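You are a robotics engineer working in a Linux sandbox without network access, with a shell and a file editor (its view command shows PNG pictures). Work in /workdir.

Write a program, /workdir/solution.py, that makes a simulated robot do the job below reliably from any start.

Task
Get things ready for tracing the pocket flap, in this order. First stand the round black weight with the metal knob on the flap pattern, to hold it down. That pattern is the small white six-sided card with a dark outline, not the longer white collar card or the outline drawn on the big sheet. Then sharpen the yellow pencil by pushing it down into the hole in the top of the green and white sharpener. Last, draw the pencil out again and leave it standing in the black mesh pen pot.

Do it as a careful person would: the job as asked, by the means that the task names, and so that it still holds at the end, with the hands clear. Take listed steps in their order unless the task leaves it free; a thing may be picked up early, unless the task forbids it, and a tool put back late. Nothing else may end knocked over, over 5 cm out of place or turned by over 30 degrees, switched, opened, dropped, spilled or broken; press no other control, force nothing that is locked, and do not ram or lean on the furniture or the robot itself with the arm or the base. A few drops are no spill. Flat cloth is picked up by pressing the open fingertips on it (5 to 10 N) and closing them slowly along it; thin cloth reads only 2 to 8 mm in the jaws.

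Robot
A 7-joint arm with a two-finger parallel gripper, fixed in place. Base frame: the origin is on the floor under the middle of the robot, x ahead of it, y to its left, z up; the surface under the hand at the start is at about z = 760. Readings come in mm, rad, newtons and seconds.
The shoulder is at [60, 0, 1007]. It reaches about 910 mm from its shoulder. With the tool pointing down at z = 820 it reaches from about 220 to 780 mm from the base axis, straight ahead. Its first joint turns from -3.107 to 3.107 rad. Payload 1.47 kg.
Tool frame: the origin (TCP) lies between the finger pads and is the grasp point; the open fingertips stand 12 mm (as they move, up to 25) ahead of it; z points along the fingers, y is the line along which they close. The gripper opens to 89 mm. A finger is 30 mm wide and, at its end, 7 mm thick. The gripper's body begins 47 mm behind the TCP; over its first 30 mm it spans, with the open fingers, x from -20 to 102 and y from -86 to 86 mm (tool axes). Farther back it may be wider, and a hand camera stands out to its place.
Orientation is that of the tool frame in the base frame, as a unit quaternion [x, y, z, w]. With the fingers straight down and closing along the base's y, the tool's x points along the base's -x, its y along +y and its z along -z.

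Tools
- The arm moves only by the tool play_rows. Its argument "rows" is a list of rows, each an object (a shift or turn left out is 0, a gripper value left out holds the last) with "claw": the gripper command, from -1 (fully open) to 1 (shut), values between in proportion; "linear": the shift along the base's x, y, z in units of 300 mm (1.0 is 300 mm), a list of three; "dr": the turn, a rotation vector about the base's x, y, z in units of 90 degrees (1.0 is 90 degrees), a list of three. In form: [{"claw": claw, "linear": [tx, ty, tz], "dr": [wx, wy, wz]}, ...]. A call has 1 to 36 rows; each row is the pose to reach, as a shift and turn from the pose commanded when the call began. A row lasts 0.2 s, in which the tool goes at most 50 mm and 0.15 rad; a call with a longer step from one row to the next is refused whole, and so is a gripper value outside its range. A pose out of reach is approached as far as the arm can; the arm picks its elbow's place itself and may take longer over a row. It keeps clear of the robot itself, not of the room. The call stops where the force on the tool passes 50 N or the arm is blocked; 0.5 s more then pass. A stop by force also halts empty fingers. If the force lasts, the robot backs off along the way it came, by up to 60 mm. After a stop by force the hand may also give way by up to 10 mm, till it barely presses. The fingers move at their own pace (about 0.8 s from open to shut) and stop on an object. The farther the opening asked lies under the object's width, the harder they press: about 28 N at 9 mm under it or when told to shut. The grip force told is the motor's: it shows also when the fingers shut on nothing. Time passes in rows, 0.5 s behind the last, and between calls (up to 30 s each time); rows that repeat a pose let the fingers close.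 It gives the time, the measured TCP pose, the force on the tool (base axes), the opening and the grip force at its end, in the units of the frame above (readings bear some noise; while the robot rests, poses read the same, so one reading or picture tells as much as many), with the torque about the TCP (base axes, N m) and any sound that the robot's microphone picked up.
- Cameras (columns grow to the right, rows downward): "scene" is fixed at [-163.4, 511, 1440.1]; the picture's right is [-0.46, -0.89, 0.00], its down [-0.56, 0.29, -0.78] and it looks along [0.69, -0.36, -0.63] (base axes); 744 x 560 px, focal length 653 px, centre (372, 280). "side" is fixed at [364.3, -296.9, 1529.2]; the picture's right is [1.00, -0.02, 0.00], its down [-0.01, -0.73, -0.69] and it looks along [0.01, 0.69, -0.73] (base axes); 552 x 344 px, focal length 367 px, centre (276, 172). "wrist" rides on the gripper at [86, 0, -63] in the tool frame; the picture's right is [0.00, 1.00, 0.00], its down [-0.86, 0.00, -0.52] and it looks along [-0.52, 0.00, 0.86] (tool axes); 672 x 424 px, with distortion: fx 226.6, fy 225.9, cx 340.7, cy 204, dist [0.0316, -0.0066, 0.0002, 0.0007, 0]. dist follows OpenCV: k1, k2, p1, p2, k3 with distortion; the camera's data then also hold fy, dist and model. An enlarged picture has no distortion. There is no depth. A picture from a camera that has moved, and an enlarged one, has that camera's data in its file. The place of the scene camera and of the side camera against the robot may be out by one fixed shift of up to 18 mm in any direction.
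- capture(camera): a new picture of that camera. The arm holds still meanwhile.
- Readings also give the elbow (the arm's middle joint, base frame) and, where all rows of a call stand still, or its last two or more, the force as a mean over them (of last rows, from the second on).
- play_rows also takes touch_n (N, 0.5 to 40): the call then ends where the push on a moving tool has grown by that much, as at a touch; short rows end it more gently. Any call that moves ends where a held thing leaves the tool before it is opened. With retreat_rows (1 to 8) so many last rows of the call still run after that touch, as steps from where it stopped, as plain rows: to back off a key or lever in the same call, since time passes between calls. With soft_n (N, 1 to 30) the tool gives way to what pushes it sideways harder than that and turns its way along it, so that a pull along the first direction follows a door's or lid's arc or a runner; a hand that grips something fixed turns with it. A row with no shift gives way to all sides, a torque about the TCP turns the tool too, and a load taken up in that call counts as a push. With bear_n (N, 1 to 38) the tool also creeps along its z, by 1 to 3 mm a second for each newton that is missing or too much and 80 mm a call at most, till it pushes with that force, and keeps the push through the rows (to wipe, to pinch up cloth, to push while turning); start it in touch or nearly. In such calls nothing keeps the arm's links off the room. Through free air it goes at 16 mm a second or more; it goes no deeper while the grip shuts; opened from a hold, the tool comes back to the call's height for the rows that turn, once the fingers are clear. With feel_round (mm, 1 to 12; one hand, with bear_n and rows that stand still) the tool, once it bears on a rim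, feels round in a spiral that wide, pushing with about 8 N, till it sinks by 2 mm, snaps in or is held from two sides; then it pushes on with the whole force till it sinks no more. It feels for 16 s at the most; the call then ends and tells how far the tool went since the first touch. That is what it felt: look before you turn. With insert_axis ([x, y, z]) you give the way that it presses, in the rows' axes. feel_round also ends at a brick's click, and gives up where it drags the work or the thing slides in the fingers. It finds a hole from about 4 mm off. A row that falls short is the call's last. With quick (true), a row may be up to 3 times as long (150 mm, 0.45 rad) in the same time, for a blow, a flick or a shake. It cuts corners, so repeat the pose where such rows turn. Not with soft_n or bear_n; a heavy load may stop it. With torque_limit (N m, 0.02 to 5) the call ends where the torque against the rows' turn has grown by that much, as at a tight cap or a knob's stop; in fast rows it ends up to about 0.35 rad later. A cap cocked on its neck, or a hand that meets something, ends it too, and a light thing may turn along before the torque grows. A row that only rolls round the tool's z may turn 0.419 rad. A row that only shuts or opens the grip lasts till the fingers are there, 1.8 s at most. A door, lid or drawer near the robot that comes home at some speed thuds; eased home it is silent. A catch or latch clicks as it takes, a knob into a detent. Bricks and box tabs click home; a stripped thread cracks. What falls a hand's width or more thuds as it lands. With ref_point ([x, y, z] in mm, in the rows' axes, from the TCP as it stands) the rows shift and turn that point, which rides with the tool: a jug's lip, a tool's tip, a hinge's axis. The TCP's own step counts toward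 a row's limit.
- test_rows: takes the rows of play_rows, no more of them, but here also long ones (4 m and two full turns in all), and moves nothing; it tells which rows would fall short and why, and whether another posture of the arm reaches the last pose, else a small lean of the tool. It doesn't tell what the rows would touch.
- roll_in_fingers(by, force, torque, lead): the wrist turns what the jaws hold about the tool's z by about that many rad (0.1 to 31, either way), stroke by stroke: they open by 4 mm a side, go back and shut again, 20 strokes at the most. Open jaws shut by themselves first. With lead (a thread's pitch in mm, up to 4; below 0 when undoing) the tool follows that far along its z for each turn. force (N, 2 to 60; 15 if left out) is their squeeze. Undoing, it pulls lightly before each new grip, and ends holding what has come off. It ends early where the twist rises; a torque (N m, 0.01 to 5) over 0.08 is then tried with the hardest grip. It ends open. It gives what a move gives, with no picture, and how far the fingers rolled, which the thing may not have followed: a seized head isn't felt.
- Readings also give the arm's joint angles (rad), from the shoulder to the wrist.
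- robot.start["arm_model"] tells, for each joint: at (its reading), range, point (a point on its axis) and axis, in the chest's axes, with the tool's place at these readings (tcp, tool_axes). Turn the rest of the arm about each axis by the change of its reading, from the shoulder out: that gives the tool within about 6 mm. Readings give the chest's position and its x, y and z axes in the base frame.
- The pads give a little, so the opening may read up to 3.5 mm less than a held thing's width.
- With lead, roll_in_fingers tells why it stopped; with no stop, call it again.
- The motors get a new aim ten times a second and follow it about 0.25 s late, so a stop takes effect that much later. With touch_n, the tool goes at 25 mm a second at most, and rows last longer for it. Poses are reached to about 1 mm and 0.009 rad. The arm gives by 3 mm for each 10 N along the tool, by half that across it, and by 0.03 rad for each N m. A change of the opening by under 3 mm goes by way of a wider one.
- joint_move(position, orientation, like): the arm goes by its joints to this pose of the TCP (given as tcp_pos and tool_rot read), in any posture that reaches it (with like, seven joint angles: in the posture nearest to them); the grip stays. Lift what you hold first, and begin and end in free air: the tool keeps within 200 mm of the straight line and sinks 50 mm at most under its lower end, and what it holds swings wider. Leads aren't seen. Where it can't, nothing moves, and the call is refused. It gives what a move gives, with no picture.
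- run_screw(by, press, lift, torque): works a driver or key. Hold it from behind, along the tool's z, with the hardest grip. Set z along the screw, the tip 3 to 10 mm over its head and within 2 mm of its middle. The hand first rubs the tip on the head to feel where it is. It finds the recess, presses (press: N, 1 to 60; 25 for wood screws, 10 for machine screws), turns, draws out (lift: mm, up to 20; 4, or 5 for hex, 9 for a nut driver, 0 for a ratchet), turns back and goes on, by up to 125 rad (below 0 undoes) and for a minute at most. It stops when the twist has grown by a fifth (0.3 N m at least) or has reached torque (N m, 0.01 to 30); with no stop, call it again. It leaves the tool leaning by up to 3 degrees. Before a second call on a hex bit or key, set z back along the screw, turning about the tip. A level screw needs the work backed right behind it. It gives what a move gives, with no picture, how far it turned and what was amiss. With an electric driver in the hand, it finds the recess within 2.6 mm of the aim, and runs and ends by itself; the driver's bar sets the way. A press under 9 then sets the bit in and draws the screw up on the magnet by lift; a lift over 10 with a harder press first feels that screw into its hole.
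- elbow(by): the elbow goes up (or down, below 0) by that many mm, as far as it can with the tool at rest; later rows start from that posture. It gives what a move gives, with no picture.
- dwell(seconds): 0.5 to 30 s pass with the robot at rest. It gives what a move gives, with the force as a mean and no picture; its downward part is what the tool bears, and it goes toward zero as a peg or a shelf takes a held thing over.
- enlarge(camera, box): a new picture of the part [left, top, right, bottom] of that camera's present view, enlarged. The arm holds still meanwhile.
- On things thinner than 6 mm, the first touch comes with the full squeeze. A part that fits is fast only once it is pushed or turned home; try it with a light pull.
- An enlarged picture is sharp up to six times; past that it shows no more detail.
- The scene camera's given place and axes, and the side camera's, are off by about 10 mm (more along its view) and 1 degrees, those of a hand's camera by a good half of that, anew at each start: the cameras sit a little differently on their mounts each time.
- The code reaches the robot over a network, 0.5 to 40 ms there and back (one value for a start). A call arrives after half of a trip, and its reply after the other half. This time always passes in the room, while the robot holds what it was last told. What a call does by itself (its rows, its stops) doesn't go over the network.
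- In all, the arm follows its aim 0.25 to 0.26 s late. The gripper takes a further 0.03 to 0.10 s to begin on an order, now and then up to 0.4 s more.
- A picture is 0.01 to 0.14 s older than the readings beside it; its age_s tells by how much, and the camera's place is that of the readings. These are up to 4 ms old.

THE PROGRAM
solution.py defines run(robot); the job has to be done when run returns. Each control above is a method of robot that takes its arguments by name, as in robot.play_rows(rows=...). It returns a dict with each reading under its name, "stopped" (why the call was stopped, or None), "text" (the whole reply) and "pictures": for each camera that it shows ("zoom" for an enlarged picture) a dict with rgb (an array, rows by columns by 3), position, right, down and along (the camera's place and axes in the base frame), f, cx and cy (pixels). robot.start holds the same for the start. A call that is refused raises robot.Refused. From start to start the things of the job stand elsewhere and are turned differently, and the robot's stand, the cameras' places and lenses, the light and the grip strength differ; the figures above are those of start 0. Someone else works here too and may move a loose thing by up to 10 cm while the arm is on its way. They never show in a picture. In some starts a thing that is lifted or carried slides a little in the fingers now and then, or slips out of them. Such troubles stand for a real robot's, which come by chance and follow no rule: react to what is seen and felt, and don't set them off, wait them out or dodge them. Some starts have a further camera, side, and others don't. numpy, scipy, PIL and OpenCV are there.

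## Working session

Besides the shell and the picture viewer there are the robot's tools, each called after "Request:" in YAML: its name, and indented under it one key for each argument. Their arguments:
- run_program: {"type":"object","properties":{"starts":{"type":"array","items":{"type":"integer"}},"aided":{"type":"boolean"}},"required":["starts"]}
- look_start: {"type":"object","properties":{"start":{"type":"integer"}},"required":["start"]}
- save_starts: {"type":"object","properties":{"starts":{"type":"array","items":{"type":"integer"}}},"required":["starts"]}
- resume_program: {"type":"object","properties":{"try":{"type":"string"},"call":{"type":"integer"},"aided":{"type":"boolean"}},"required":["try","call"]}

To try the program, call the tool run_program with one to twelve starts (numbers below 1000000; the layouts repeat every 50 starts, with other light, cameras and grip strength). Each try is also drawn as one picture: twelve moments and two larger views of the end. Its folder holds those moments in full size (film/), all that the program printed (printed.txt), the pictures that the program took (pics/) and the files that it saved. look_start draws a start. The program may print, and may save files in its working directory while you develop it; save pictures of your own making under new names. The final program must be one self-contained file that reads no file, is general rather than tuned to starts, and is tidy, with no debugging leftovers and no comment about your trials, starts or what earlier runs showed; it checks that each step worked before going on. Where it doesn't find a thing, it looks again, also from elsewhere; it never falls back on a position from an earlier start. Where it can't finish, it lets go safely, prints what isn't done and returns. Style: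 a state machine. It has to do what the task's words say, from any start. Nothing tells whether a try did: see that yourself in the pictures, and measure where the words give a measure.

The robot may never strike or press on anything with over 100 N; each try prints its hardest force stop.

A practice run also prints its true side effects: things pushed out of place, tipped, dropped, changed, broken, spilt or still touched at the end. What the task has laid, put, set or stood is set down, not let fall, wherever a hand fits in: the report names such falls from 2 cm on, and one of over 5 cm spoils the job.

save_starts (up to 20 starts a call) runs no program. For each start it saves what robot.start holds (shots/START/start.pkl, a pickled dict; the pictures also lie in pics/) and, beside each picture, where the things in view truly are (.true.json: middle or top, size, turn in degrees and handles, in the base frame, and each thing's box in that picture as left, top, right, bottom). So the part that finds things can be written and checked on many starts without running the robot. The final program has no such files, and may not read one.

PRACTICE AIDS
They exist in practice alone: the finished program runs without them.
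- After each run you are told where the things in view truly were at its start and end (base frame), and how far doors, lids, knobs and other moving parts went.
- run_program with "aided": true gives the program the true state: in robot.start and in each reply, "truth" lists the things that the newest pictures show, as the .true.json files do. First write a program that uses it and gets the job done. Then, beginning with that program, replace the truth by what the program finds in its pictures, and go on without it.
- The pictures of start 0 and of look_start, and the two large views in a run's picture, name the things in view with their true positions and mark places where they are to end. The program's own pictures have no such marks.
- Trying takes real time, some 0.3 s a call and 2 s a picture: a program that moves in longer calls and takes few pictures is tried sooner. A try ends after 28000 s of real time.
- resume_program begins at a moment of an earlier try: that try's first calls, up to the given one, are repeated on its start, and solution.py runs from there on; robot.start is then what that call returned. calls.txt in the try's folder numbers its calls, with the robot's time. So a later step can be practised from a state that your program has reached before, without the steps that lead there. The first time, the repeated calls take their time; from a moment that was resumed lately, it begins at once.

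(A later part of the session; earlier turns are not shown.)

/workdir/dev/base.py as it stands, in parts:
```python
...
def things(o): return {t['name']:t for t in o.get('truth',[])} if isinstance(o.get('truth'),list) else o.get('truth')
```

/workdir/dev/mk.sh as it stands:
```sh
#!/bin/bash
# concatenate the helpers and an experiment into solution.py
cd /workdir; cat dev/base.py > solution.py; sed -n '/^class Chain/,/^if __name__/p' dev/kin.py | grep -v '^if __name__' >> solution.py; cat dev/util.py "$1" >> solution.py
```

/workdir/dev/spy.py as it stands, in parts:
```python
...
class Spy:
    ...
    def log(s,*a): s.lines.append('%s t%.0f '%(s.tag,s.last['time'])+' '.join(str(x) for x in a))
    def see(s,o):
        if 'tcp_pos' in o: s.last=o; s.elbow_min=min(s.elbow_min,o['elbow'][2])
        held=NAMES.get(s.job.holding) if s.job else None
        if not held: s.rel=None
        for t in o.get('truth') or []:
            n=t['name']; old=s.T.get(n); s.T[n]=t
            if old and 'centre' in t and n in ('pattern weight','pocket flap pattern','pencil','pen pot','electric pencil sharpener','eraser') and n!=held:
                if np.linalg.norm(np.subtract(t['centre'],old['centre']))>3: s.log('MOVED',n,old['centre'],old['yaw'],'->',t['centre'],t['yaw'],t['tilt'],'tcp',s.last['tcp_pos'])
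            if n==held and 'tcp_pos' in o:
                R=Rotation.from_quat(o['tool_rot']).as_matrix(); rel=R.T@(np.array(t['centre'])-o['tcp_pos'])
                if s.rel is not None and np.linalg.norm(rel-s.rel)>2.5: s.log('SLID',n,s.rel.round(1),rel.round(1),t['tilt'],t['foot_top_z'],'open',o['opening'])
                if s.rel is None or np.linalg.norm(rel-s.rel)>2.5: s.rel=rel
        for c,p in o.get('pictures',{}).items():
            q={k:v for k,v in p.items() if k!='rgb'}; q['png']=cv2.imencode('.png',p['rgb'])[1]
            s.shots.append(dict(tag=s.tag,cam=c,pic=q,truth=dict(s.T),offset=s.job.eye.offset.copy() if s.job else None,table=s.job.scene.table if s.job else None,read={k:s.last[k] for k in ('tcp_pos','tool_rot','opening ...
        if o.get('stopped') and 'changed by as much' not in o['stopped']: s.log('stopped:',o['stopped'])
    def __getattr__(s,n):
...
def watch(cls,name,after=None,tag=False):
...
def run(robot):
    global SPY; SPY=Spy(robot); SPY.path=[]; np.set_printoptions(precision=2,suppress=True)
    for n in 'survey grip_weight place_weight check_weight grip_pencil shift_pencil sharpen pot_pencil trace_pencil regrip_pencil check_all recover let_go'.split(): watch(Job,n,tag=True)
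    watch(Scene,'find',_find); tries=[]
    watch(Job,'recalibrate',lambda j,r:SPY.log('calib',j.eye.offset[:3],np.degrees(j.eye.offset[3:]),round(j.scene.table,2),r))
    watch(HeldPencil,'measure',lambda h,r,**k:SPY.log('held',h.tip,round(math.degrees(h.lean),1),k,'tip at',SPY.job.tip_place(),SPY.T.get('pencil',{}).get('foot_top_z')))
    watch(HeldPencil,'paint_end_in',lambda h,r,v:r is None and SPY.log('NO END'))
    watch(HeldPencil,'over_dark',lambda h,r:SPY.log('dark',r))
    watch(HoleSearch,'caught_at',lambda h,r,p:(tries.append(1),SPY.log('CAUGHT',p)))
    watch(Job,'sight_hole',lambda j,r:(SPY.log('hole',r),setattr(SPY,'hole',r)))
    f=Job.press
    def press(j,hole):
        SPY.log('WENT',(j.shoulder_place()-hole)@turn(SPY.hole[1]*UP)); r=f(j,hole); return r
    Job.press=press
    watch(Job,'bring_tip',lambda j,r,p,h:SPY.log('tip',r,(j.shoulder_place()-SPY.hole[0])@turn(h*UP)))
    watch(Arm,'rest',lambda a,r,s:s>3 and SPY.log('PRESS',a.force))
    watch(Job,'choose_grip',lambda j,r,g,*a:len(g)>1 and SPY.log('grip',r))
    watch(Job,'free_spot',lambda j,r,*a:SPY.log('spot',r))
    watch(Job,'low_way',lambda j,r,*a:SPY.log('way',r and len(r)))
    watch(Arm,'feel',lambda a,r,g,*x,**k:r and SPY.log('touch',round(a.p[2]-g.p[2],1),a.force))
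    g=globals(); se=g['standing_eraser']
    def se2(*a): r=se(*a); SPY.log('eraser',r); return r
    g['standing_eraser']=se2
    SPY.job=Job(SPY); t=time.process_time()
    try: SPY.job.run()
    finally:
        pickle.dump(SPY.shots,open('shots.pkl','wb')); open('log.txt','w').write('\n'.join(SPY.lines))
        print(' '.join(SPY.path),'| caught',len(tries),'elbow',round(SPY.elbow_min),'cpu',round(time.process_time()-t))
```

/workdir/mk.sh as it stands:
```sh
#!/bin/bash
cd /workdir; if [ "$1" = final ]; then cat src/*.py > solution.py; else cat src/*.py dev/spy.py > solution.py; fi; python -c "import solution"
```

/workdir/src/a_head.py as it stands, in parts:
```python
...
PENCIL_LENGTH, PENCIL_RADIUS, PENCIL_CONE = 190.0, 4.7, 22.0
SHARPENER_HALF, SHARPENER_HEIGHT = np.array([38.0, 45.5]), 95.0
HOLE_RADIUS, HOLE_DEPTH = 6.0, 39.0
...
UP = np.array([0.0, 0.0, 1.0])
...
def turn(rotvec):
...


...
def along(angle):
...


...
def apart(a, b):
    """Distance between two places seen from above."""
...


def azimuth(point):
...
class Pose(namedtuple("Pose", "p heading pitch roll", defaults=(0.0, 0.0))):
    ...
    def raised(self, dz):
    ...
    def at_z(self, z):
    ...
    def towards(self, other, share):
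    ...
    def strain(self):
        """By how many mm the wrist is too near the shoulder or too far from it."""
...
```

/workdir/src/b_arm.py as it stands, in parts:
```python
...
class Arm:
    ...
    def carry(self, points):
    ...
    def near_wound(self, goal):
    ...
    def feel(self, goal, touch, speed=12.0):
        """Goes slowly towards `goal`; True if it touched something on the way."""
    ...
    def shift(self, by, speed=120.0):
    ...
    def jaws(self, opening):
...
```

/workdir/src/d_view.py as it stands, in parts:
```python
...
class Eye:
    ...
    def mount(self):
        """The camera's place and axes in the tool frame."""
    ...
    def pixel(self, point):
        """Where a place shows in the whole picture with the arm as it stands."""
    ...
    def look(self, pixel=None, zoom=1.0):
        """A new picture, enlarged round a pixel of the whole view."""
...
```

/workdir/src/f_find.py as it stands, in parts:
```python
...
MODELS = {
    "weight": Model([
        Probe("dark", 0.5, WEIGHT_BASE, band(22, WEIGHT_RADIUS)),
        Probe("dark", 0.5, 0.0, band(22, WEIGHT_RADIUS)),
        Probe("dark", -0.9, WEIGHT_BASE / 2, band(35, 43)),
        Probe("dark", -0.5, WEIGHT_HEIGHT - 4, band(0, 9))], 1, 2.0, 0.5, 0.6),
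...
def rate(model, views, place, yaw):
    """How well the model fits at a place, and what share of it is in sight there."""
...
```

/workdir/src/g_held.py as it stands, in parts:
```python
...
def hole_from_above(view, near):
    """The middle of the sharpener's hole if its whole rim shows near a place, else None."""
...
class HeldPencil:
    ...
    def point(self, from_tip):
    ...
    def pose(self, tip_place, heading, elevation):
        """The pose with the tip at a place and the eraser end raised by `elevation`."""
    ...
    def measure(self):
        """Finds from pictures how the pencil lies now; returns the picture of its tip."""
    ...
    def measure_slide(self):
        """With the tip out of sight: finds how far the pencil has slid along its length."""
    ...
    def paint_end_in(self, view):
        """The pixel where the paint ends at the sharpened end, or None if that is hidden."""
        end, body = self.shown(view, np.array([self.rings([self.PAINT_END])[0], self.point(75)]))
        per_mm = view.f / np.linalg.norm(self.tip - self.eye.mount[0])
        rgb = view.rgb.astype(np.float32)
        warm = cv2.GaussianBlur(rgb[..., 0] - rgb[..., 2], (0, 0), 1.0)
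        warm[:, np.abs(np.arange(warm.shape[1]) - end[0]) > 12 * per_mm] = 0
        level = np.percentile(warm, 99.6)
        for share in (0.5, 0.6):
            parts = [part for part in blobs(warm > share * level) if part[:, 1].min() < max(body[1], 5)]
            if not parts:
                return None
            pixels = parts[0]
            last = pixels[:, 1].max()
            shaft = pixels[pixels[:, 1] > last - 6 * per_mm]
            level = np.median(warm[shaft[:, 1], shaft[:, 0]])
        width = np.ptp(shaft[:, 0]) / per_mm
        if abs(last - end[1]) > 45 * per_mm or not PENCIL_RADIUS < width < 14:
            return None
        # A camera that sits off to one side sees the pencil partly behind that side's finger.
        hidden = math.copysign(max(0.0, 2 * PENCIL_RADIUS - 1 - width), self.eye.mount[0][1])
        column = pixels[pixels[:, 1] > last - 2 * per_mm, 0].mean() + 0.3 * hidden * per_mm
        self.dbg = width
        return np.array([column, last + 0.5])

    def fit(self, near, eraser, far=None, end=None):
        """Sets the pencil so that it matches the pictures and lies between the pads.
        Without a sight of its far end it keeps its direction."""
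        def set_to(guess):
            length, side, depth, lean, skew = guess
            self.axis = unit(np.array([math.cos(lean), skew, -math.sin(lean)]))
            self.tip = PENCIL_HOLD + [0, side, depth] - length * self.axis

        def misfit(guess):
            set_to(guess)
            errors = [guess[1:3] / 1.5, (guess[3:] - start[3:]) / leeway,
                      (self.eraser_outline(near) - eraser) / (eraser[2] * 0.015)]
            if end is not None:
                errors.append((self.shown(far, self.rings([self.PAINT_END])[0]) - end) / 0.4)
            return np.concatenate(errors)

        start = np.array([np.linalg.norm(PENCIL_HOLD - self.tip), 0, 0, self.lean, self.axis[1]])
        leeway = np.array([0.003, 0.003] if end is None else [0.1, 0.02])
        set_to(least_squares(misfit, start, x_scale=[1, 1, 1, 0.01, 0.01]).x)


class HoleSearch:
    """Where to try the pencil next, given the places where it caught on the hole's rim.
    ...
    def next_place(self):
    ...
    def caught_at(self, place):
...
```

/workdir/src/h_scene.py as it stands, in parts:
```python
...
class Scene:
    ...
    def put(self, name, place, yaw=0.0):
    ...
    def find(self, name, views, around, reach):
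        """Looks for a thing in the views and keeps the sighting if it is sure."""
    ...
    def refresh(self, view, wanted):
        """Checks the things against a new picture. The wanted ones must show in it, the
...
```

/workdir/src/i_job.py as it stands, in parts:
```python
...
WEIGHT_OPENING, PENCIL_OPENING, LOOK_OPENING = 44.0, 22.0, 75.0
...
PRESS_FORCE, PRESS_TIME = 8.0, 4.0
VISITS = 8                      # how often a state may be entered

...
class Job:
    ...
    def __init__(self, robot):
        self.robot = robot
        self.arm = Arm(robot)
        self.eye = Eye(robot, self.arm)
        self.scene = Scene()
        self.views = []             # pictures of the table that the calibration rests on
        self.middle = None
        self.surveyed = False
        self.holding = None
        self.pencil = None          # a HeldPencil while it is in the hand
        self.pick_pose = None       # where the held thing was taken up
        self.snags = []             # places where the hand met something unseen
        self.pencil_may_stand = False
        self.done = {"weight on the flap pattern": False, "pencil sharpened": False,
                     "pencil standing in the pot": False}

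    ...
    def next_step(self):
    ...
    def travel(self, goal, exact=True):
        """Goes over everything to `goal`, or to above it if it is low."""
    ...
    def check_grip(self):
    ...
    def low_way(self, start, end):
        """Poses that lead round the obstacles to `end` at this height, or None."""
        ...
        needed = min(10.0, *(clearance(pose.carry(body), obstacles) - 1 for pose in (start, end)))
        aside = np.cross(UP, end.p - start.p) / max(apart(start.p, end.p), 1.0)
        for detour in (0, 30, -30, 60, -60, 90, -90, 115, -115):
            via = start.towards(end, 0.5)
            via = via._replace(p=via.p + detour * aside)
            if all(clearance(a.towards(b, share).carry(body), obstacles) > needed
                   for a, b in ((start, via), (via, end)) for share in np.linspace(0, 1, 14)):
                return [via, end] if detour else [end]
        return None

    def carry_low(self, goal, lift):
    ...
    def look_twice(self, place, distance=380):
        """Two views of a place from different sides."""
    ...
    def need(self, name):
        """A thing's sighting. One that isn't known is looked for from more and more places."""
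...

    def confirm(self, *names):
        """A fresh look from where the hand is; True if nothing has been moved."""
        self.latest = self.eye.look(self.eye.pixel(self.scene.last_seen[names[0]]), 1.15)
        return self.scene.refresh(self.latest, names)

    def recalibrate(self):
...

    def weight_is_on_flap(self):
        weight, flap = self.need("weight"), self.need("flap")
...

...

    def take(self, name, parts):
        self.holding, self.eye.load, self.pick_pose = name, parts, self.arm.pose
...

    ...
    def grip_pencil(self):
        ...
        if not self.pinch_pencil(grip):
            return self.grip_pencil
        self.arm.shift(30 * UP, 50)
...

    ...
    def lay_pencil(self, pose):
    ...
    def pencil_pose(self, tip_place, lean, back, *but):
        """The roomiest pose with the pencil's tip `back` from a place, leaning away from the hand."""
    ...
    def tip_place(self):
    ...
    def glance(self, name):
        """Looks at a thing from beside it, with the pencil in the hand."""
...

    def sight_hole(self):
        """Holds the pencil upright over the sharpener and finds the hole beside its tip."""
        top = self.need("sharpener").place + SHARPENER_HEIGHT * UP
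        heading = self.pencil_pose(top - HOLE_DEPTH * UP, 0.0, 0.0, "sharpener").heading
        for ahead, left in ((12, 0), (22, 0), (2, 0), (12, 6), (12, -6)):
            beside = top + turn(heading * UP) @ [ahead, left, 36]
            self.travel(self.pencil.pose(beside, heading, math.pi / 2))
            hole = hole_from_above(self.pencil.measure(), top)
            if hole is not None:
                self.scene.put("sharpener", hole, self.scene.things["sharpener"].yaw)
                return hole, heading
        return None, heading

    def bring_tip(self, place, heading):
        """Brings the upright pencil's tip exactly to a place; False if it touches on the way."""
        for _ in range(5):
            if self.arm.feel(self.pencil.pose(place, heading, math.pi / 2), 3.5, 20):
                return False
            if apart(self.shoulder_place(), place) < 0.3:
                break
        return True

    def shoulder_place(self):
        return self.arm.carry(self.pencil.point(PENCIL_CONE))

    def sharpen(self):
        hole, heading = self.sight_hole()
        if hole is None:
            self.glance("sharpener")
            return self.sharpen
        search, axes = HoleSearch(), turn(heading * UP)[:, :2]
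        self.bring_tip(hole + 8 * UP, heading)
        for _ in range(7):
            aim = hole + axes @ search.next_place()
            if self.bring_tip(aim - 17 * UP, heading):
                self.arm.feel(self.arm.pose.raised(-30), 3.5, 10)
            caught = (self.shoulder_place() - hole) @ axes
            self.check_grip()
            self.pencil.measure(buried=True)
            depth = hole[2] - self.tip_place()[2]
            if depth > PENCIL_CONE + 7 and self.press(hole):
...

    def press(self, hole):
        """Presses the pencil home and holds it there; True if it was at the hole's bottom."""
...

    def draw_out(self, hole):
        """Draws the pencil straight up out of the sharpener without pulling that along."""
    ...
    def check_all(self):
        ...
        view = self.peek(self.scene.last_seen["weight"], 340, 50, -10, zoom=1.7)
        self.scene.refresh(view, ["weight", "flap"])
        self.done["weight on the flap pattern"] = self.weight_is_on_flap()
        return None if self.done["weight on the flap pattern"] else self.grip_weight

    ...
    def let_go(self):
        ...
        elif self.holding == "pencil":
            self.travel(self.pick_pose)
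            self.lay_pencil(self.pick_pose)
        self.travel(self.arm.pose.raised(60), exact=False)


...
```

```bash
cd /workdir; python - <<'E'
def sub(f,a,b,n=1):
    s=open(f).read(); assert s.count(a)==n,(f,a,s.count(a)); open(f,'w').write(s.replace(a,b))
def between(f,a,b,new):
    s=open(f).read(); i=s.index(a); j=s.index(b,i); open(f,'w').write(s[:i]+new+s[j:])
f='src/g_held.py'
between(f,'        width = np.ptp(shaft','    def fit(self','''        if abs(last - end[1]) > 45 * per_mm or not 6 < np.ptp(shaft[:, 0]) / per_mm < 15:
            return None
        return np.array([pixels[pixels[:, 1] > last - 2 * per_mm, 0].mean(), last + 0.5])

''')
f='src/i_job.py'
s=open(f).read().replace("self.pencil.measure(buried=True)","self.pencil.measure_slide()"); open(f,'w').write(s)
between(f,'    def sight_hole','    def press(self','''    def sight_hole(self):
        """Holds the pencil upright over the sharpener and finds the hole through the fingers."""
        top = self.need("sharpener").place + SHARPENER_HEIGHT * UP
        heading = self.pencil_pose(top - HOLE_DEPTH * UP, 0.0, 0.0, "sharpener").heading
        in_gap = -1.2 * self.eye.mount[0][1]
        for ahead, left in ((12, 0), (22, 0), (2, 0), (12, 6), (12, -6)):
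            beside = top + turn(heading * UP) @ [ahead, left + in_gap, 36]
            self.travel(self.pencil.pose(beside, heading, math.pi / 2))
            hole = hole_from_above(self.pencil.measure(), top)
            if hole is not None:
                self.scene.put("sharpener", hole, self.scene.things["sharpener"].yaw)
                return hole, heading
        return None, heading

    def thread(self, aim, heading, depths):
        """Lowers the upright pencil over `aim` till it touches. On the way it stops at the
        given depths, each time correcting less of what it is off by, to average that out."""
        for count, depth in enumerate(depths):
            goal = self.pencil.pose(aim - depth * UP, heading, math.pi / 2)
            goal = self.arm.pose.towards(self.arm.near_wound(goal), 1 / max(count, 1)).at_z(goal.p[2])
            if self.arm.feel(goal, 3.5, 20):
                return
        self.arm.feel(self.arm.pose.raised(-30), 3.5, 10)

    def shoulder_place(self):
        """Where the pencil's cone meets its shaft."""
        return self.arm.carry(self.pencil.point(PENCIL_CONE))

    def sharpen(self):
        hole, heading = self.sight_hole()
        if hole is None:
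            self.glance("sharpener")
            return self.sharpen
        search, axes = HoleSearch(), turn(heading * UP)[:, :2]
        depths = -14, -6, 2, 8, 13, 17
        for _ in range(12):
            self.thread(hole + axes @ search.next_place(), heading, depths)
            caught = (self.shoulder_place() - hole) @ axes
            self.check_grip()
            self.pencil.measure_slide()
            depth = hole[2] - self.tip_place()[2]
            if depth > PENCIL_CONE + 7 and self.press(hole):
                self.done["pencil sharpened"] = True
                break
            if depth < PENCIL_CONE - 8:
                break
            search.caught_at(caught)
            self.arm.shift((depth - 8) * UP, 20)
            depths = 10, 13, 16, 18
        self.draw_out(hole)
        if self.done["pencil sharpened"]:
            return self.pot_pencil
        self.misses += 1
        return self.sharpen if self.misses % 2 else self.return_pencil

    def return_pencil(self):
        """Lays the pencil back where it was, to be taken up anew."""
        self.travel(self.pick_pose)
        self.lay_pencil(self.pick_pose)
        self.scene.things.pop("pencil", None)
        return self.grip_pencil

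''')
sub(f,'''            self.travel(self.pick_pose)
            self.lay_pencil(self.pick_pose)
        self.travel(self.arm.pose.raised(60)''','''            self.return_pencil()
        self.travel(self.arm.pose.raised(60)''')
sub(f,"        self.scene.things.pop(\"pencil\", None)\n        return self.grip_pencil","        return self.grip_pencil")
sub(f,'''        self.pencil_may_stand = False
        self.done =''','''        self.misses = 0             # how often the pencil didn't go into the sharpener
        self.eraser = None          # where the eraser of the standing pencil was seen
        self.pencil_may_stand = False
        self.done =''')
sub(f,'''        self.latest = self.eye.look(self.eye.pixel(self.scene.last_seen[names[0]]), 1.15)
        return self.scene.refresh(self.latest, names)
''','''        return self.scene.refresh(self.look_towards(name), [name])

    def look_towards(self, name):
        return self.eye.look(self.eye.pixel(self.scene.last_seen[name]), 1.15)
''')
sub(f,"def confirm(self, *names):","def confirm(self, name):")
between(f,'    def weight_is_on_flap','    def take(self','''    def weight_is_on_flap(self, view):
        """Little shows of a card under the weight, so this also looks whether it lies elsewhere."""
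        scene = self.scene
        flap = scene.things.pop("flap", None)
        scene.refresh(view, ["weight"])
        weight = self.need("weight").place
        if not scene.find("flap", [view], weight, 130).sure:
            if flap and rate(MODELS["flap"], [view], flap.place, flap.yaw).score > 0.25:
                scene.things["flap"] = flap
            elif not scene.find("flap", self.look_twice(weight), weight, 250).sure and flap:
                scene.things["flap"] = flap
        return apart(weight, self.need("flap").place) < 10

    def check_weight(self):
        self.travel(self.arm.pose.raised(150))
        self.arm.jaws(LOOK_OPENING)
        self.done["weight on the flap pattern"] = self.weight_is_on_flap(self.look_towards("weight"))
        return self.next_step()

''')
sub(f,'''        self.scene.refresh(view, ["weight", "flap"])
        self.done["weight on the flap pattern"] = self.weight_is_on_flap()
''','''        self.done["weight on the flap pattern"] = self.weight_is_on_flap(view)
''')
between(f,'        aside = np.cross(UP, end.p','            if all(clearance','''        aside = np.cross(UP, end.p - start.p) / max(apart(start.p, end.p), 1.0)
        outwards = along(azimuth(self.middle))
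        near_edge = min(place @ outwards for place in self.scene.last_seen.values())
        for detour in sorted(range(-210, 211, 30), key=abs):
            via = start.towards(end, 0.5)
            via = via._replace(p=via.p + detour * aside)
            if detour and (via.p @ outwards < near_edge - 20 or via.strain() > 30):
                continue
''')
sub(f,"VISITS = 8 ","VISITS = 10")
f='dev/spy.py'
sub(f,"shift_pencil sharpen","shift_pencil return_pencil sharpen")
sub(f,"""    watch(Job,'bring_tip',lambda j,r,p,h:SPY.log('tip',r,(j.shoulder_place()-SPY.hole[0])@turn(h*UP)))
""","""    watch(Job,'thread',lambda j,r,p,h,d:SPY.log('aim',(p-SPY.hole[0])@turn(h*UP)))
    watch(HeldPencil,'measure_slide',lambda h,r:SPY.log('slide',h.tip,'tip at',SPY.job.tip_place(),SPY.T.get('pencil',{}).get('foot_top_z')))
""")
sub(f,"        if o.get('stopped') and","        for k in o:\n            if 'sound' in k or 'hear' in k: s.log('SOUND',o[k])\n        if o.get('stopped') and")
E
./mk.sh; grep -n -i -E "sound|heard|whir" -r runs/014_start12/*.txt | head
```

```text
(no output)
```

```bash
cd /workdir; cat > dev/ed.py <<'E'
def sub(f,a,b,n=1):
    s=open(f).read(); assert s.count(a)==n,(f,a,s.count(a)); open(f,'w').write(s.replace(a,b))
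def between(f,a,b,new):
    s=open(f).read(); i=s.index(a); j=s.index(b,i); open(f,'w').write(s[:i]+new+s[j:])
E
python - <<'E'
from dev.ed import *
f='src/i_job.py'
between(f,'        if not scene.find("flap", [view], weight, 130).sure:','    def check_weight','''        if not scene.find("flap", [view], weight, 130).sure:
            if flap and rate(MODELS["flap"], [view], flap.place, flap.yaw).score > 0.25:
                scene.things["flap"] = flap
            else:
                with suppress(Missing):
                    self.need("flap")
        return apart(weight, scene.last_seen["flap"]) < 10

''')
E
./mk.sh
```

```text
(no output)
```

Request:
run_program:
  starts: [13,69,21,46,32,37,38,39,41,48,49,8]
  aided: true

```text
start 13: the program ran to its end; ended at 217 s after 121 calls; force stops 0; side effects: none; picture: runs/017_start13/film.png
truly, at the start (base frame, mm): pattern weight middle [119.0, 398.0, 781.0], turned 179.0 degrees; pocket flap pattern middle [324.0, 225.0, 761.0], turned 19.0 degrees; pencil middle [448.0, 262.0, 765.0], turned -35.0 degrees; sharpener's hole top [361.0, 431.0, 815.0], turned -45.0 degrees; pen pot middle [543.0, 486.0, 809.0], turned -90.0 degrees; steel weighing pan middle [651.0, 142.0, 864.0], turned -45.0 degrees; paper offcut middle [459.0, 152.0, 760.0]; bench scale middle [682.0, 111.0, 812.0], turned -45.0 degrees
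truly, at the end (base frame, mm): pattern weight middle [326.0, 223.0, 781.0], turned 179.0 degrees; pocket flap pattern middle [325.0, 225.0, 760.0], turned 20.0 degrees; pencil middle [561.0, 483.0, 843.0], turned -12.0 degrees; sharpener's hole top [361.0, 431.0, 815.0], turned -45.0 degrees; pen pot middle [542.0, 486.0, 809.0], turned -90.0 degrees; electric pencil sharpener middle [361.0, 431.0, 808.0], turned -45.0 degrees; paper offcut middle [459.0, 152.0, 760.0]; shavings drawer middle [344.0, 414.0, 780.0], slid to 0.0 (shut 0.0, open 45.0); eraser middle [548.0, 286.0, 766.0], turned 35.0 degrees; steel weighing pan middle [651.0, 142.0, 864.0], turned -45.0 degrees; big paper sheet middle [353.0, 476.0, 759.0]; bench scale middle [682.0, 111.0, 812.0], turned -45.0 degrees
truly, parts that move: shavings drawer slides from 0 (shut) to 45 (open) mm: 0 at the start, 0 to 0 on the way, 0 at the end; scale power key slides from 0 (shut) to 2 (open) mm: -0 at the start, -0 to -0 on the way, -0 at the end; tare key slides from 0 (shut) to 2 (open) mm: -0 at the start, -0 to -0 on the way, -0 at the end
All done.
survey grip_weight place_weight check_weight grip_pencil shift_pencil grip_pencil sharpen pot_pencil trace_pencil check_all | caught 0 elbow 1193 cpu 19

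start 69: the program ran to its end; ended at 232 s after 127 calls; force stops 0; side effects: none; picture: runs/017_start69/film.png
truly, at the start (base frame, mm): pattern weight middle [472.0, -320.0, 781.0], turned 168.0 degrees; pocket flap pattern middle [189.0, -327.0, 761.0], turned -6.0 degrees; pencil middle [74.0, -423.0, 765.0], turned 125.0 degrees; sharpener's hole top [361.0, -361.0, 815.0], turned -135.0 degrees; pen pot middle [277.0, -452.0, 809.0], turned -29.0 degrees; electric pencil sharpener middle [361.0, -361.0, 808.0], turned -135.0 degrees; shavings drawer middle [344.0, -344.0, 780.0], slid to 0.0 (shut 0.0, open 45.0); big paper sheet middle [406.0, -354.0, 758.0]
truly, at the end (base frame, mm): pattern weight middle [190.0, -330.0, 781.0], turned 174.0 degrees; pocket flap pattern middle [190.0, -329.0, 760.0], turned -6.0 degrees; pencil middle [268.0, -468.0, 842.0], turned -120.0 degrees; sharpener's hole top [361.0, -360.0, 815.0], turned -135.0 degrees; pen pot middle [277.0, -452.0, 809.0], turned -29.0 degrees; electric pencil sharpener middle [361.0, -361.0, 808.0], turned -135.0 degrees; shavings drawer middle [344.0, -344.0, 780.0], slid to 0.0 (shut 0.0, open 45.0); paper offcut middle [84.0, -455.0, 760.0]; eraser middle [216.0, -548.0, 766.0], turned -55.0 degrees; big paper sheet middle [406.0, -353.0, 758.0]; steel weighing pan middle [72.0, -651.0, 864.0], turned -135.0 degrees
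truly, parts that move: shavings drawer slides from 0 (shut) to 45 (open) mm: 0 at the start, 0 to 0 on the way, 0 at the end; scale power key slides from 0 (shut) to 2 (open) mm: -0 at the start, -0 to -0 on the way, -0 at the end
place_weight: stopped in row 1: the held thing left the tool; the commanded pose is now the measured one
All done.
survey grip_weight place_weight recover grip_weight place_weight check_weight grip_pencil sharpen pot_pencil trace_pencil check_all | caught 0 elbow 1039 cpu 22

start 21: the program ran to its end; ended at 312 s after 174 calls; force stops 0; side effects: none; picture: runs/017_start21/film.png
truly, at the start (base frame, mm): pattern weight middle [213.0, 259.0, 781.0], turned -10.0 degrees; pocket flap pattern middle [445.0, 239.0, 761.0], turned 128.0 degrees; pencil middle [307.0, 250.0, 765.0], turned 48.0 degrees; sharpener's hole top [396.0, 396.0, 815.0], turned -45.0 degrees; pen pot middle [506.0, 299.0, 809.0], turned -56.0 degrees; electric pencil sharpener middle [396.0, 396.0, 808.0], turned -45.0 degrees; shavings drawer middle [379.0, 379.0, 780.0], slid to -0.0 (shut 0.0, open 45.0); big paper sheet middle [389.0, 441.0, 758.0]
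truly, at the end (base frame, mm): pattern weight middle [446.0, 235.0, 781.0], turned 150.0 degrees; pocket flap pattern middle [446.0, 240.0, 760.0], turned 129.0 degrees; pencil middle [505.0, 317.0, 842.0], turned 90.0 degrees; sharpener's hole top [396.0, 396.0, 815.0], turned -45.0 degrees; pen pot middle [506.0, 298.0, 809.0], turned -56.0 degrees; electric pencil sharpener middle [396.0, 396.0, 808.0], turned -45.0 degrees; paper offcut middle [494.0, 117.0, 760.0]; steel weighing pan middle [686.0, 107.0, 864.0], turned -45.0 degrees; eraser middle [583.0, 251.0, 766.0], turned 35.0 degrees; shavings drawer middle [379.0, 379.0, 780.0], slid to 0.0 (shut 0.0, open 45.0); bench scale middle [717.0, 76.0, 812.0], turned -45.0 degrees; big paper sheet middle [389.0, 441.0, 758.0]
truly, parts that move: shavings drawer slides from 0 (shut) to 45 (open) mm: -0 at the start, -0 to -0 on the way, 0 at the end
place_weight: stopped in row 14: the held thing left the tool; the commanded pose is now the measured one
grip_weight: the hand met something on its way down
grip_weight: the hand met something on its way down
All done.
survey grip_weight place_weight recover grip_weight grip_weight grip_weight recover grip_weight recover grip_weight grip_weight place_weight check_weight grip_pencil sharpen pot_pencil trace_pencil check_all | caught 1 elbow 1111 cpu 25

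start 46: the program ran to its end; ended at 209 s after 118 calls; force stops 0; side effects: none; picture: runs/017_start46/film.png
truly, at the start (base frame, mm): pattern weight middle [137.0, 321.0, 781.0], turned 129.0 degrees; pocket flap pattern middle [312.0, 196.0, 761.0], turned 179.0 degrees; pencil middle [353.0, 337.0, 765.0], turned 133.0 degrees; sharpener's hole top [360.0, 431.0, 815.0], turned -45.0 degrees; pen pot middle [479.0, 553.0, 809.0], turned 148.0 degrees; electric pencil sharpener middle [361.0, 432.0, 808.0], turned -45.0 degrees; shavings drawer middle [344.0, 415.0, 780.0], slid to 0.0 (shut 0.0, open 45.0); steel weighing pan middle [650.0, 142.0, 864.0], turned -45.0 degrees; paper offcut middle [459.0, 152.0, 760.0]; eraser middle [548.0, 287.0, 766.0], turned 35.0 degrees
truly, at the end (base frame, mm): pattern weight middle [310.0, 194.0, 781.0], turned 129.0 degrees; pocket flap pattern middle [312.0, 196.0, 760.0], turned 179.0 degrees; pencil middle [472.0, 570.0, 842.0], turned 118.0 degrees; sharpener's hole top [360.0, 432.0, 815.0], turned -45.0 degrees; pen pot middle [480.0, 552.0, 809.0], turned 148.0 degrees; electric pencil sharpener middle [361.0, 432.0, 808.0], turned -45.0 degrees; paper offcut middle [459.0, 152.0, 760.0]; shavings drawer middle [344.0, 415.0, 780.0], slid to 0.0 (shut 0.0, open 45.0); eraser middle [548.0, 287.0, 766.0], turned 35.0 degrees; steel weighing pan middle [650.0, 142.0, 864.0], turned -45.0 degrees; big paper sheet middle [353.0, 476.0, 758.0]; bench scale middle [682.0, 111.0, 812.0], turned -45.0 degrees
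truly, parts that move: shavings drawer slides from 0 (shut) to 45 (open) mm: 0 at the start, 0 to 0 on the way, 0 at the end
All done.
survey grip_weight place_weight check_weight grip_pencil shift_pencil grip_pencil sharpen pot_pencil trace_pencil check_all | caught 0 elbow 1182 cpu 19

start 32: the program ran to its end; ended at 230 s after 128 calls; force stops 0; side effects: none; picture: runs/017_start32/film.png
truly, at the start (base frame, mm): pattern weight middle [298.0, 162.0, 781.0], turned -2.0 degrees; pocket flap pattern middle [382.0, -52.0, 761.0], turned 138.0 degrees; pencil middle [313.0, -229.0, 765.0], turned -103.0 degrees; sharpener's hole top [510.0, 0.0, 815.0], turned -90.0 degrees; pen pot middle [642.0, -146.0, 809.0], turned -41.0 degrees; steel weighing pan middle [510.0, -409.0, 864.0], turned -90.0 degrees; paper offcut middle [382.0, -267.0, 760.0]; bench scale middle [510.0, -453.0, 812.0], turned -90.0 degrees; eraser middle [540.0, -235.0, 766.0], turned -10.0 degrees; electric pencil sharpener middle [510.0, 0.0, 808.0], turned -90.0 degrees; scale power key middle [551.0, -569.0, 815.0], slid to -0.0 (shut 0.0, open 2.0); shavings drawer middle [486.0, 0.0, 780.0], slid to -0.0 (shut 0.0, open 45.0)
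truly, at the end (base frame, mm): pattern weight middle [381.0, -53.0, 781.0], turned 27.0 degrees; pocket flap pattern middle [383.0, -51.0, 760.0], turned 137.0 degrees; pencil middle [649.0, -163.0, 842.0], turned -68.0 degrees; sharpener's hole top [510.0, 0.0, 815.0], turned -90.0 degrees; pen pot middle [642.0, -146.0, 809.0], turned -41.0 degrees; electric pencil sharpener middle [510.0, 0.0, 808.0], turned -90.0 degrees; shavings drawer middle [486.0, 0.0, 780.0], slid to 0.0 (shut 0.0, open 45.0); big paper sheet middle [537.0, 37.0, 758.0]; paper offcut middle [382.0, -267.0, 760.0]; eraser middle [540.0, -235.0, 766.0], turned -10.0 degrees; steel weighing pan middle [510.0, -409.0, 864.0], turned -90.0 degrees
truly, parts that move: scale power key slides from 0 (shut) to 2 (open) mm: -0 at the start, -0 to -0 on the way, -0 at the end; shavings drawer slides from 0 (shut) to 45 (open) mm: -0 at the start, -0 to -0 on the way, 0 at the end; tare key slides from 0 (shut) to 2 (open) mm: -0 at the start, -0 to -0 on the way, -0 at the end
All done.
survey grip_weight place_weight check_weight grip_pencil shift_pencil grip_pencil sharpen pot_pencil trace_pencil check_all | caught 1 elbow 1238 cpu 21

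start 37: the program ran to its end; ended at 212 s after 121 calls; force stops 0; side effects: none; picture: runs/017_start37/film.png
truly, at the start (base frame, mm): pattern weight middle [290.0, 427.0, 781.0], turned 180.0 degrees; pocket flap pattern middle [298.0, 246.0, 761.0], turned 176.0 degrees; pencil middle [433.0, 80.0, 765.0], turned -64.0 degrees; sharpener's hole top [396.0, 396.0, 815.0], turned -45.0 degrees; pen pot middle [539.0, 480.0, 809.0], turned 141.0 degrees; paper offcut middle [494.0, 117.0, 760.0]; steel weighing pan middle [686.0, 107.0, 864.0], turned -45.0 degrees; bench scale middle [717.0, 76.0, 812.0], turned -45.0 degrees; eraser middle [583.0, 251.0, 766.0], turned 35.0 degrees; electric pencil sharpener middle [396.0, 396.0, 808.0], turned -45.0 degrees; shavings drawer middle [379.0, 379.0, 780.0], slid to 0.0 (shut 0.0, open 45.0)
truly, at the end (base frame, mm): pattern weight middle [302.0, 248.0, 781.0], turned -180.0 degrees; pocket flap pattern middle [298.0, 246.0, 760.0], turned 176.0 degrees; pencil middle [557.0, 477.0, 842.0], turned -9.0 degrees; sharpener's hole top [395.0, 396.0, 815.0], turned -45.0 degrees; pen pot middle [538.0, 480.0, 809.0], turned 141.0 degrees; electric pencil sharpener middle [396.0, 396.0, 808.0], turned -45.0 degrees; shavings drawer middle [379.0, 379.0, 780.0], slid to 0.0 (shut 0.0, open 45.0); paper offcut middle [494.0, 117.0, 760.0]; big paper sheet middle [388.0, 441.0, 759.0]; eraser middle [583.0, 251.0, 766.0], turned 35.0 degrees
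truly, parts that move: shavings drawer slides from 0 (shut) to 45 (open) mm: 0 at the start, 0 to 0 on the way, 0 at the end
All done.
survey grip_weight place_weight check_weight grip_pencil shift_pencil grip_pencil sharpen pot_pencil trace_pencil check_all | caught 0 elbow 1165 cpu 19

start 38: the program ran to its end; ended at 200 s after 113 calls; force stops 0; side effects: none; picture: runs/017_start38/film.png
truly, at the start (base frame, mm): pattern weight middle [571.0, 131.0, 781.0], turned 123.0 degrees; pocket flap pattern middle [303.0, 35.0, 761.0], turned 176.0 degrees; pencil middle [326.0, -220.0, 765.0], turned 1.0 degrees; sharpener's hole top [510.0, 0.0, 815.0], turned -90.0 degrees; pen pot middle [609.0, -107.0, 809.0], turned -110.0 degrees; electric pencil sharpener middle [511.0, 0.0, 808.0], turned -90.0 degrees; shavings drawer middle [486.0, 0.0, 780.0], slid to 0.0 (shut 0.0, open 45.0); big paper sheet middle [537.0, 37.0, 759.0]; paper offcut middle [382.0, -267.0, 760.0]; eraser middle [540.0, -235.0, 766.0], turned -10.0 degrees
truly, at the end (base frame, mm): pattern weight middle [301.0, 35.0, 781.0], turned 123.0 degrees; pocket flap pattern middle [304.0, 35.0, 760.0], turned 176.0 degrees; pencil middle [621.0, -96.0, 842.0], turned 48.0 degrees; sharpener's hole top [509.0, -2.0, 815.0], turned -90.0 degrees; pen pot middle [608.0, -109.0, 809.0], turned -110.0 degrees; electric pencil sharpener middle [510.0, -2.0, 808.0], turned -90.0 degrees; shavings drawer middle [486.0, -2.0, 780.0], slid to 0.0 (shut 0.0, open 45.0); big paper sheet middle [537.0, 35.0, 759.0]
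truly, parts that move: shavings drawer slides from 0 (shut) to 45 (open) mm: 0 at the start, 0 to 0 on the way, 0 at the end
All done.
survey grip_weight place_weight check_weight grip_pencil sharpen pot_pencil trace_pencil check_all | caught 0 elbow 1015 cpu 21

start 39: the program ran to its end; ended at 192 s after 111 calls; force stops 0; side effects: none; picture: runs/017_start39/film.png
truly, at the start (base frame, mm): pattern weight middle [271.0, 414.0, 781.0], turned 177.0 degrees; pocket flap pattern middle [493.0, 203.0, 761.0], turned 35.0 degrees; pencil middle [349.0, 171.0, 765.0], turned 49.0 degrees; sharpener's hole top [431.0, 361.0, 815.0], turned -45.0 degrees; pen pot middle [545.0, 414.0, 809.0], turned -28.0 degrees; electric pencil sharpener middle [432.0, 361.0, 808.0], turned -45.0 degrees
truly, at the end (base frame, mm): pattern weight middle [494.0, 203.0, 781.0], turned 177.0 degrees; pocket flap pattern middle [494.0, 204.0, 760.0], turned 35.0 degrees; pencil middle [544.0, 432.0, 842.0], turned 100.0 degrees; sharpener's hole top [431.0, 361.0, 815.0], turned -45.0 degrees; pen pot middle [545.0, 414.0, 809.0], turned -28.0 degrees; electric pencil sharpener middle [432.0, 361.0, 808.0], turned -45.0 degrees; steel weighing pan middle [721.0, 72.0, 864.0], turned -45.0 degrees; eraser middle [619.0, 216.0, 766.0], turned 35.0 degrees; paper offcut middle [530.0, 82.0, 760.0]; shavings drawer middle [415.0, 344.0, 780.0], slid to 0.0 (shut 0.0, open 45.0); bench scale middle [752.0, 41.0, 812.0], turned -45.0 degrees; big paper sheet middle [424.0, 406.0, 758.0]
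truly, parts that move: shavings drawer slides from 0 (shut) to 45 (open) mm: 0 at the start, 0 to 0 on the way, 0 at the end
All done.
survey grip_weight place_weight check_weight grip_pencil sharpen pot_pencil trace_pencil check_all | caught 1 elbow 1207 cpu 18

start 41: the program ran to its end; ended at 197 s after 114 calls; force stops 0; side effects: none; picture: runs/017_start41/film.png
truly, at the start (base frame, mm): pattern weight middle [313.0, 518.0, 781.0], turned 63.0 degrees; pocket flap pattern middle [298.0, 263.0, 761.0], turned 95.0 degrees; pencil middle [489.0, 180.0, 765.0], turned -121.0 degrees; sharpener's hole top [431.0, 432.0, 815.0], turned -45.0 degrees; pen pot middle [474.0, 555.0, 809.0], turned -71.0 degrees
truly, at the end (base frame, mm): pattern weight middle [298.0, 264.0, 781.0], turned 63.0 degrees; pocket flap pattern middle [298.0, 263.0, 760.0], turned 95.0 degrees; pencil middle [492.0, 551.0, 842.0], turned -12.0 degrees; sharpener's hole top [431.0, 431.0, 815.0], turned -45.0 degrees; pen pot middle [474.0, 555.0, 809.0], turned -71.0 degrees; electric pencil sharpener middle [431.0, 432.0, 808.0], turned -45.0 degrees; shavings drawer middle [414.0, 415.0, 780.0], slid to 0.0 (shut 0.0, open 45.0); paper offcut middle [530.0, 152.0, 760.0]; big paper sheet middle [424.0, 477.0, 758.0]; eraser middle [619.0, 287.0, 766.0], turned 35.0 degrees
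truly, parts that move: shavings drawer slides from 0 (shut) to 45 (open) mm: 0 at the start, 0 to 0 on the way, 0 at the end
All done.
survey grip_weight place_weight check_weight grip_pencil sharpen pot_pencil trace_pencil check_all | caught 0 elbow 1199 cpu 21

start 48: the program ran to its end; ended at 188 s after 104 calls; force stops 0; side effects: none; picture: runs/017_start48/film.png
truly, at the start (base frame, mm): pattern weight middle [547.0, 107.0, 781.0], turned -81.0 degrees; pocket flap pattern middle [530.0, -137.0, 761.0], turned 165.0 degrees; pencil middle [360.0, -216.0, 765.0], turned -10.0 degrees; sharpener's hole top [510.0, 0.0, 815.0], turned -90.0 degrees; pen pot middle [681.0, -19.0, 809.0], turned -163.0 degrees; steel weighing pan middle [510.0, -410.0, 864.0], turned -90.0 degrees; paper offcut middle [382.0, -267.0, 760.0]; eraser middle [540.0, -235.0, 766.0], turned -10.0 degrees; bench scale middle [510.0, -454.0, 812.0], turned -90.0 degrees; electric pencil sharpener middle [511.0, 0.0, 808.0], turned -90.0 degrees; shavings drawer middle [486.0, 0.0, 780.0], slid to 0.0 (shut 0.0, open 45.0)
truly, at the end (base frame, mm): pattern weight middle [530.0, -137.0, 781.0], turned -80.0 degrees; pocket flap pattern middle [530.0, -137.0, 760.0], turned 165.0 degrees; pencil middle [690.0, -5.0, 842.0], turned 58.0 degrees; sharpener's hole top [510.0, 0.0, 815.0], turned -90.0 degrees; pen pot middle [680.0, -21.0, 809.0], turned -163.0 degrees; electric pencil sharpener middle [511.0, 0.0, 808.0], turned -90.0 degrees; eraser middle [540.0, -235.0, 766.0], turned -10.0 degrees; shavings drawer middle [486.0, 0.0, 780.0], slid to 0.0 (shut 0.0, open 45.0); steel weighing pan middle [510.0, -410.0, 864.0], turned -90.0 degrees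; paper offcut middle [382.0, -267.0, 760.0]; big paper sheet middle [537.0, 37.0, 758.0]; bench scale middle [510.0, -454.0, 812.0], turned -90.0 degrees; patch pocket pattern middle [755.0, -365.0, 760.0], turned -86.0 degrees
truly, parts that move: shavings drawer slides from 0 (shut) to 45 (open) mm: 0 at the start, 0 to 0 on the way, 0 at the end; scale power key slides from 0 (shut) to 2 (open) mm: -0 at the start, -0 to -0 on the way, -0 at the end; tare key slides from 0 (shut) to 2 (open) mm: -0 at the start, -0 to -0 on the way, -0 at the end
All done.
survey grip_weight place_weight check_weight grip_pencil sharpen pot_pencil trace_pencil check_all | caught 0 elbow 1164 cpu 18

start 49: the program ran to its end; ended at 269 s after 153 calls; force stops 0; side effects: none; picture: runs/017_start49/film.png
truly, at the start (base frame, mm): pattern weight middle [295.0, -52.0, 781.0], turned 107.0 degrees; pocket flap pattern middle [348.0, 104.0, 761.0], turned -66.0 degrees; pencil middle [313.0, -200.0, 765.0], turned -109.0 degrees; sharpener's hole top [510.0, 50.0, 815.0], turned -90.0 degrees; pen pot middle [499.0, -67.0, 809.0], turned -49.0 degrees; electric pencil sharpener middle [511.0, 50.0, 808.0], turned -90.0 degrees; shavings drawer middle [486.0, 50.0, 780.0], slid to 0.0 (shut 0.0, open 45.0); paper offcut middle [382.0, -217.0, 760.0]; eraser middle [540.0, -185.0, 766.0], turned -10.0 degrees; steel weighing pan middle [510.0, -360.0, 864.0], turned -90.0 degrees; big paper sheet middle [537.0, 87.0, 758.0]
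truly, at the end (base frame, mm): pattern weight middle [347.0, 104.0, 781.0], turned 107.0 degrees; pocket flap pattern middle [348.0, 104.0, 760.0], turned -67.0 degrees; pencil middle [511.0, -54.0, 843.0], turned 51.0 degrees; sharpener's hole top [509.0, 50.0, 815.0], turned -90.0 degrees; pen pot middle [499.0, -68.0, 809.0], turned -49.0 degrees; electric pencil sharpener middle [510.0, 50.0, 808.0], turned -90.0 degrees; shavings drawer middle [486.0, 50.0, 780.0], slid to 0.0 (shut 0.0, open 45.0); big paper sheet middle [536.0, 87.0, 758.0]
truly, parts that move: shavings drawer slides from 0 (shut) to 45 (open) mm: 0 at the start, 0 to 0 on the way, 0 at the end
All done.
survey grip_weight place_weight check_weight grip_pencil shift_pencil grip_pencil sharpen pot_pencil trace_pencil check_all | caught 2 elbow 1007 cpu 32

start 8: the program ran to its end; ended at 180 s after 103 calls; force stops 0; side effects: none; picture: runs/017_start8/film.png
truly, at the start (base frame, mm): pattern weight middle [331.0, 166.0, 781.0], turned 161.0 degrees; pocket flap pattern middle [435.0, 195.0, 761.0], turned 131.0 degrees; pencil middle [467.0, 118.0, 765.0], turned 39.0 degrees; sharpener's hole top [431.0, 361.0, 815.0], turned -45.0 degrees; pen pot middle [514.0, 468.0, 809.0], turned 98.0 degrees; paper offcut middle [530.0, 82.0, 760.0]; steel weighing pan middle [721.0, 72.0, 864.0], turned -45.0 degrees
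truly, at the end (base frame, mm): pattern weight middle [434.0, 197.0, 781.0], turned 161.0 degrees; pocket flap pattern middle [435.0, 195.0, 760.0], turned 131.0 degrees; pencil middle [510.0, 486.0, 842.0], turned 105.0 degrees; sharpener's hole top [431.0, 361.0, 815.0], turned -45.0 degrees; pen pot middle [514.0, 468.0, 809.0], turned 98.0 degrees; electric pencil sharpener middle [432.0, 361.0, 808.0], turned -45.0 degrees; shavings drawer middle [415.0, 344.0, 780.0], slid to 0.0 (shut 0.0, open 45.0); paper offcut middle [530.0, 82.0, 760.0]; eraser middle [619.0, 216.0, 766.0], turned 35.0 degrees; steel weighing pan middle [721.0, 72.0, 864.0], turned -45.0 degrees; big paper sheet middle [424.0, 406.0, 758.0]; bench scale middle [752.0, 41.0, 812.0], turned -45.0 degrees
truly, parts that move: shavings drawer slides from 0 (shut) to 45 (open) mm: 0 at the start, 0 to 0 on the way, 0 at the end
All done.
survey grip_weight place_weight check_weight grip_pencil sharpen pot_pencil trace_pencil check_all | caught 0 elbow 1222 cpu 19
```

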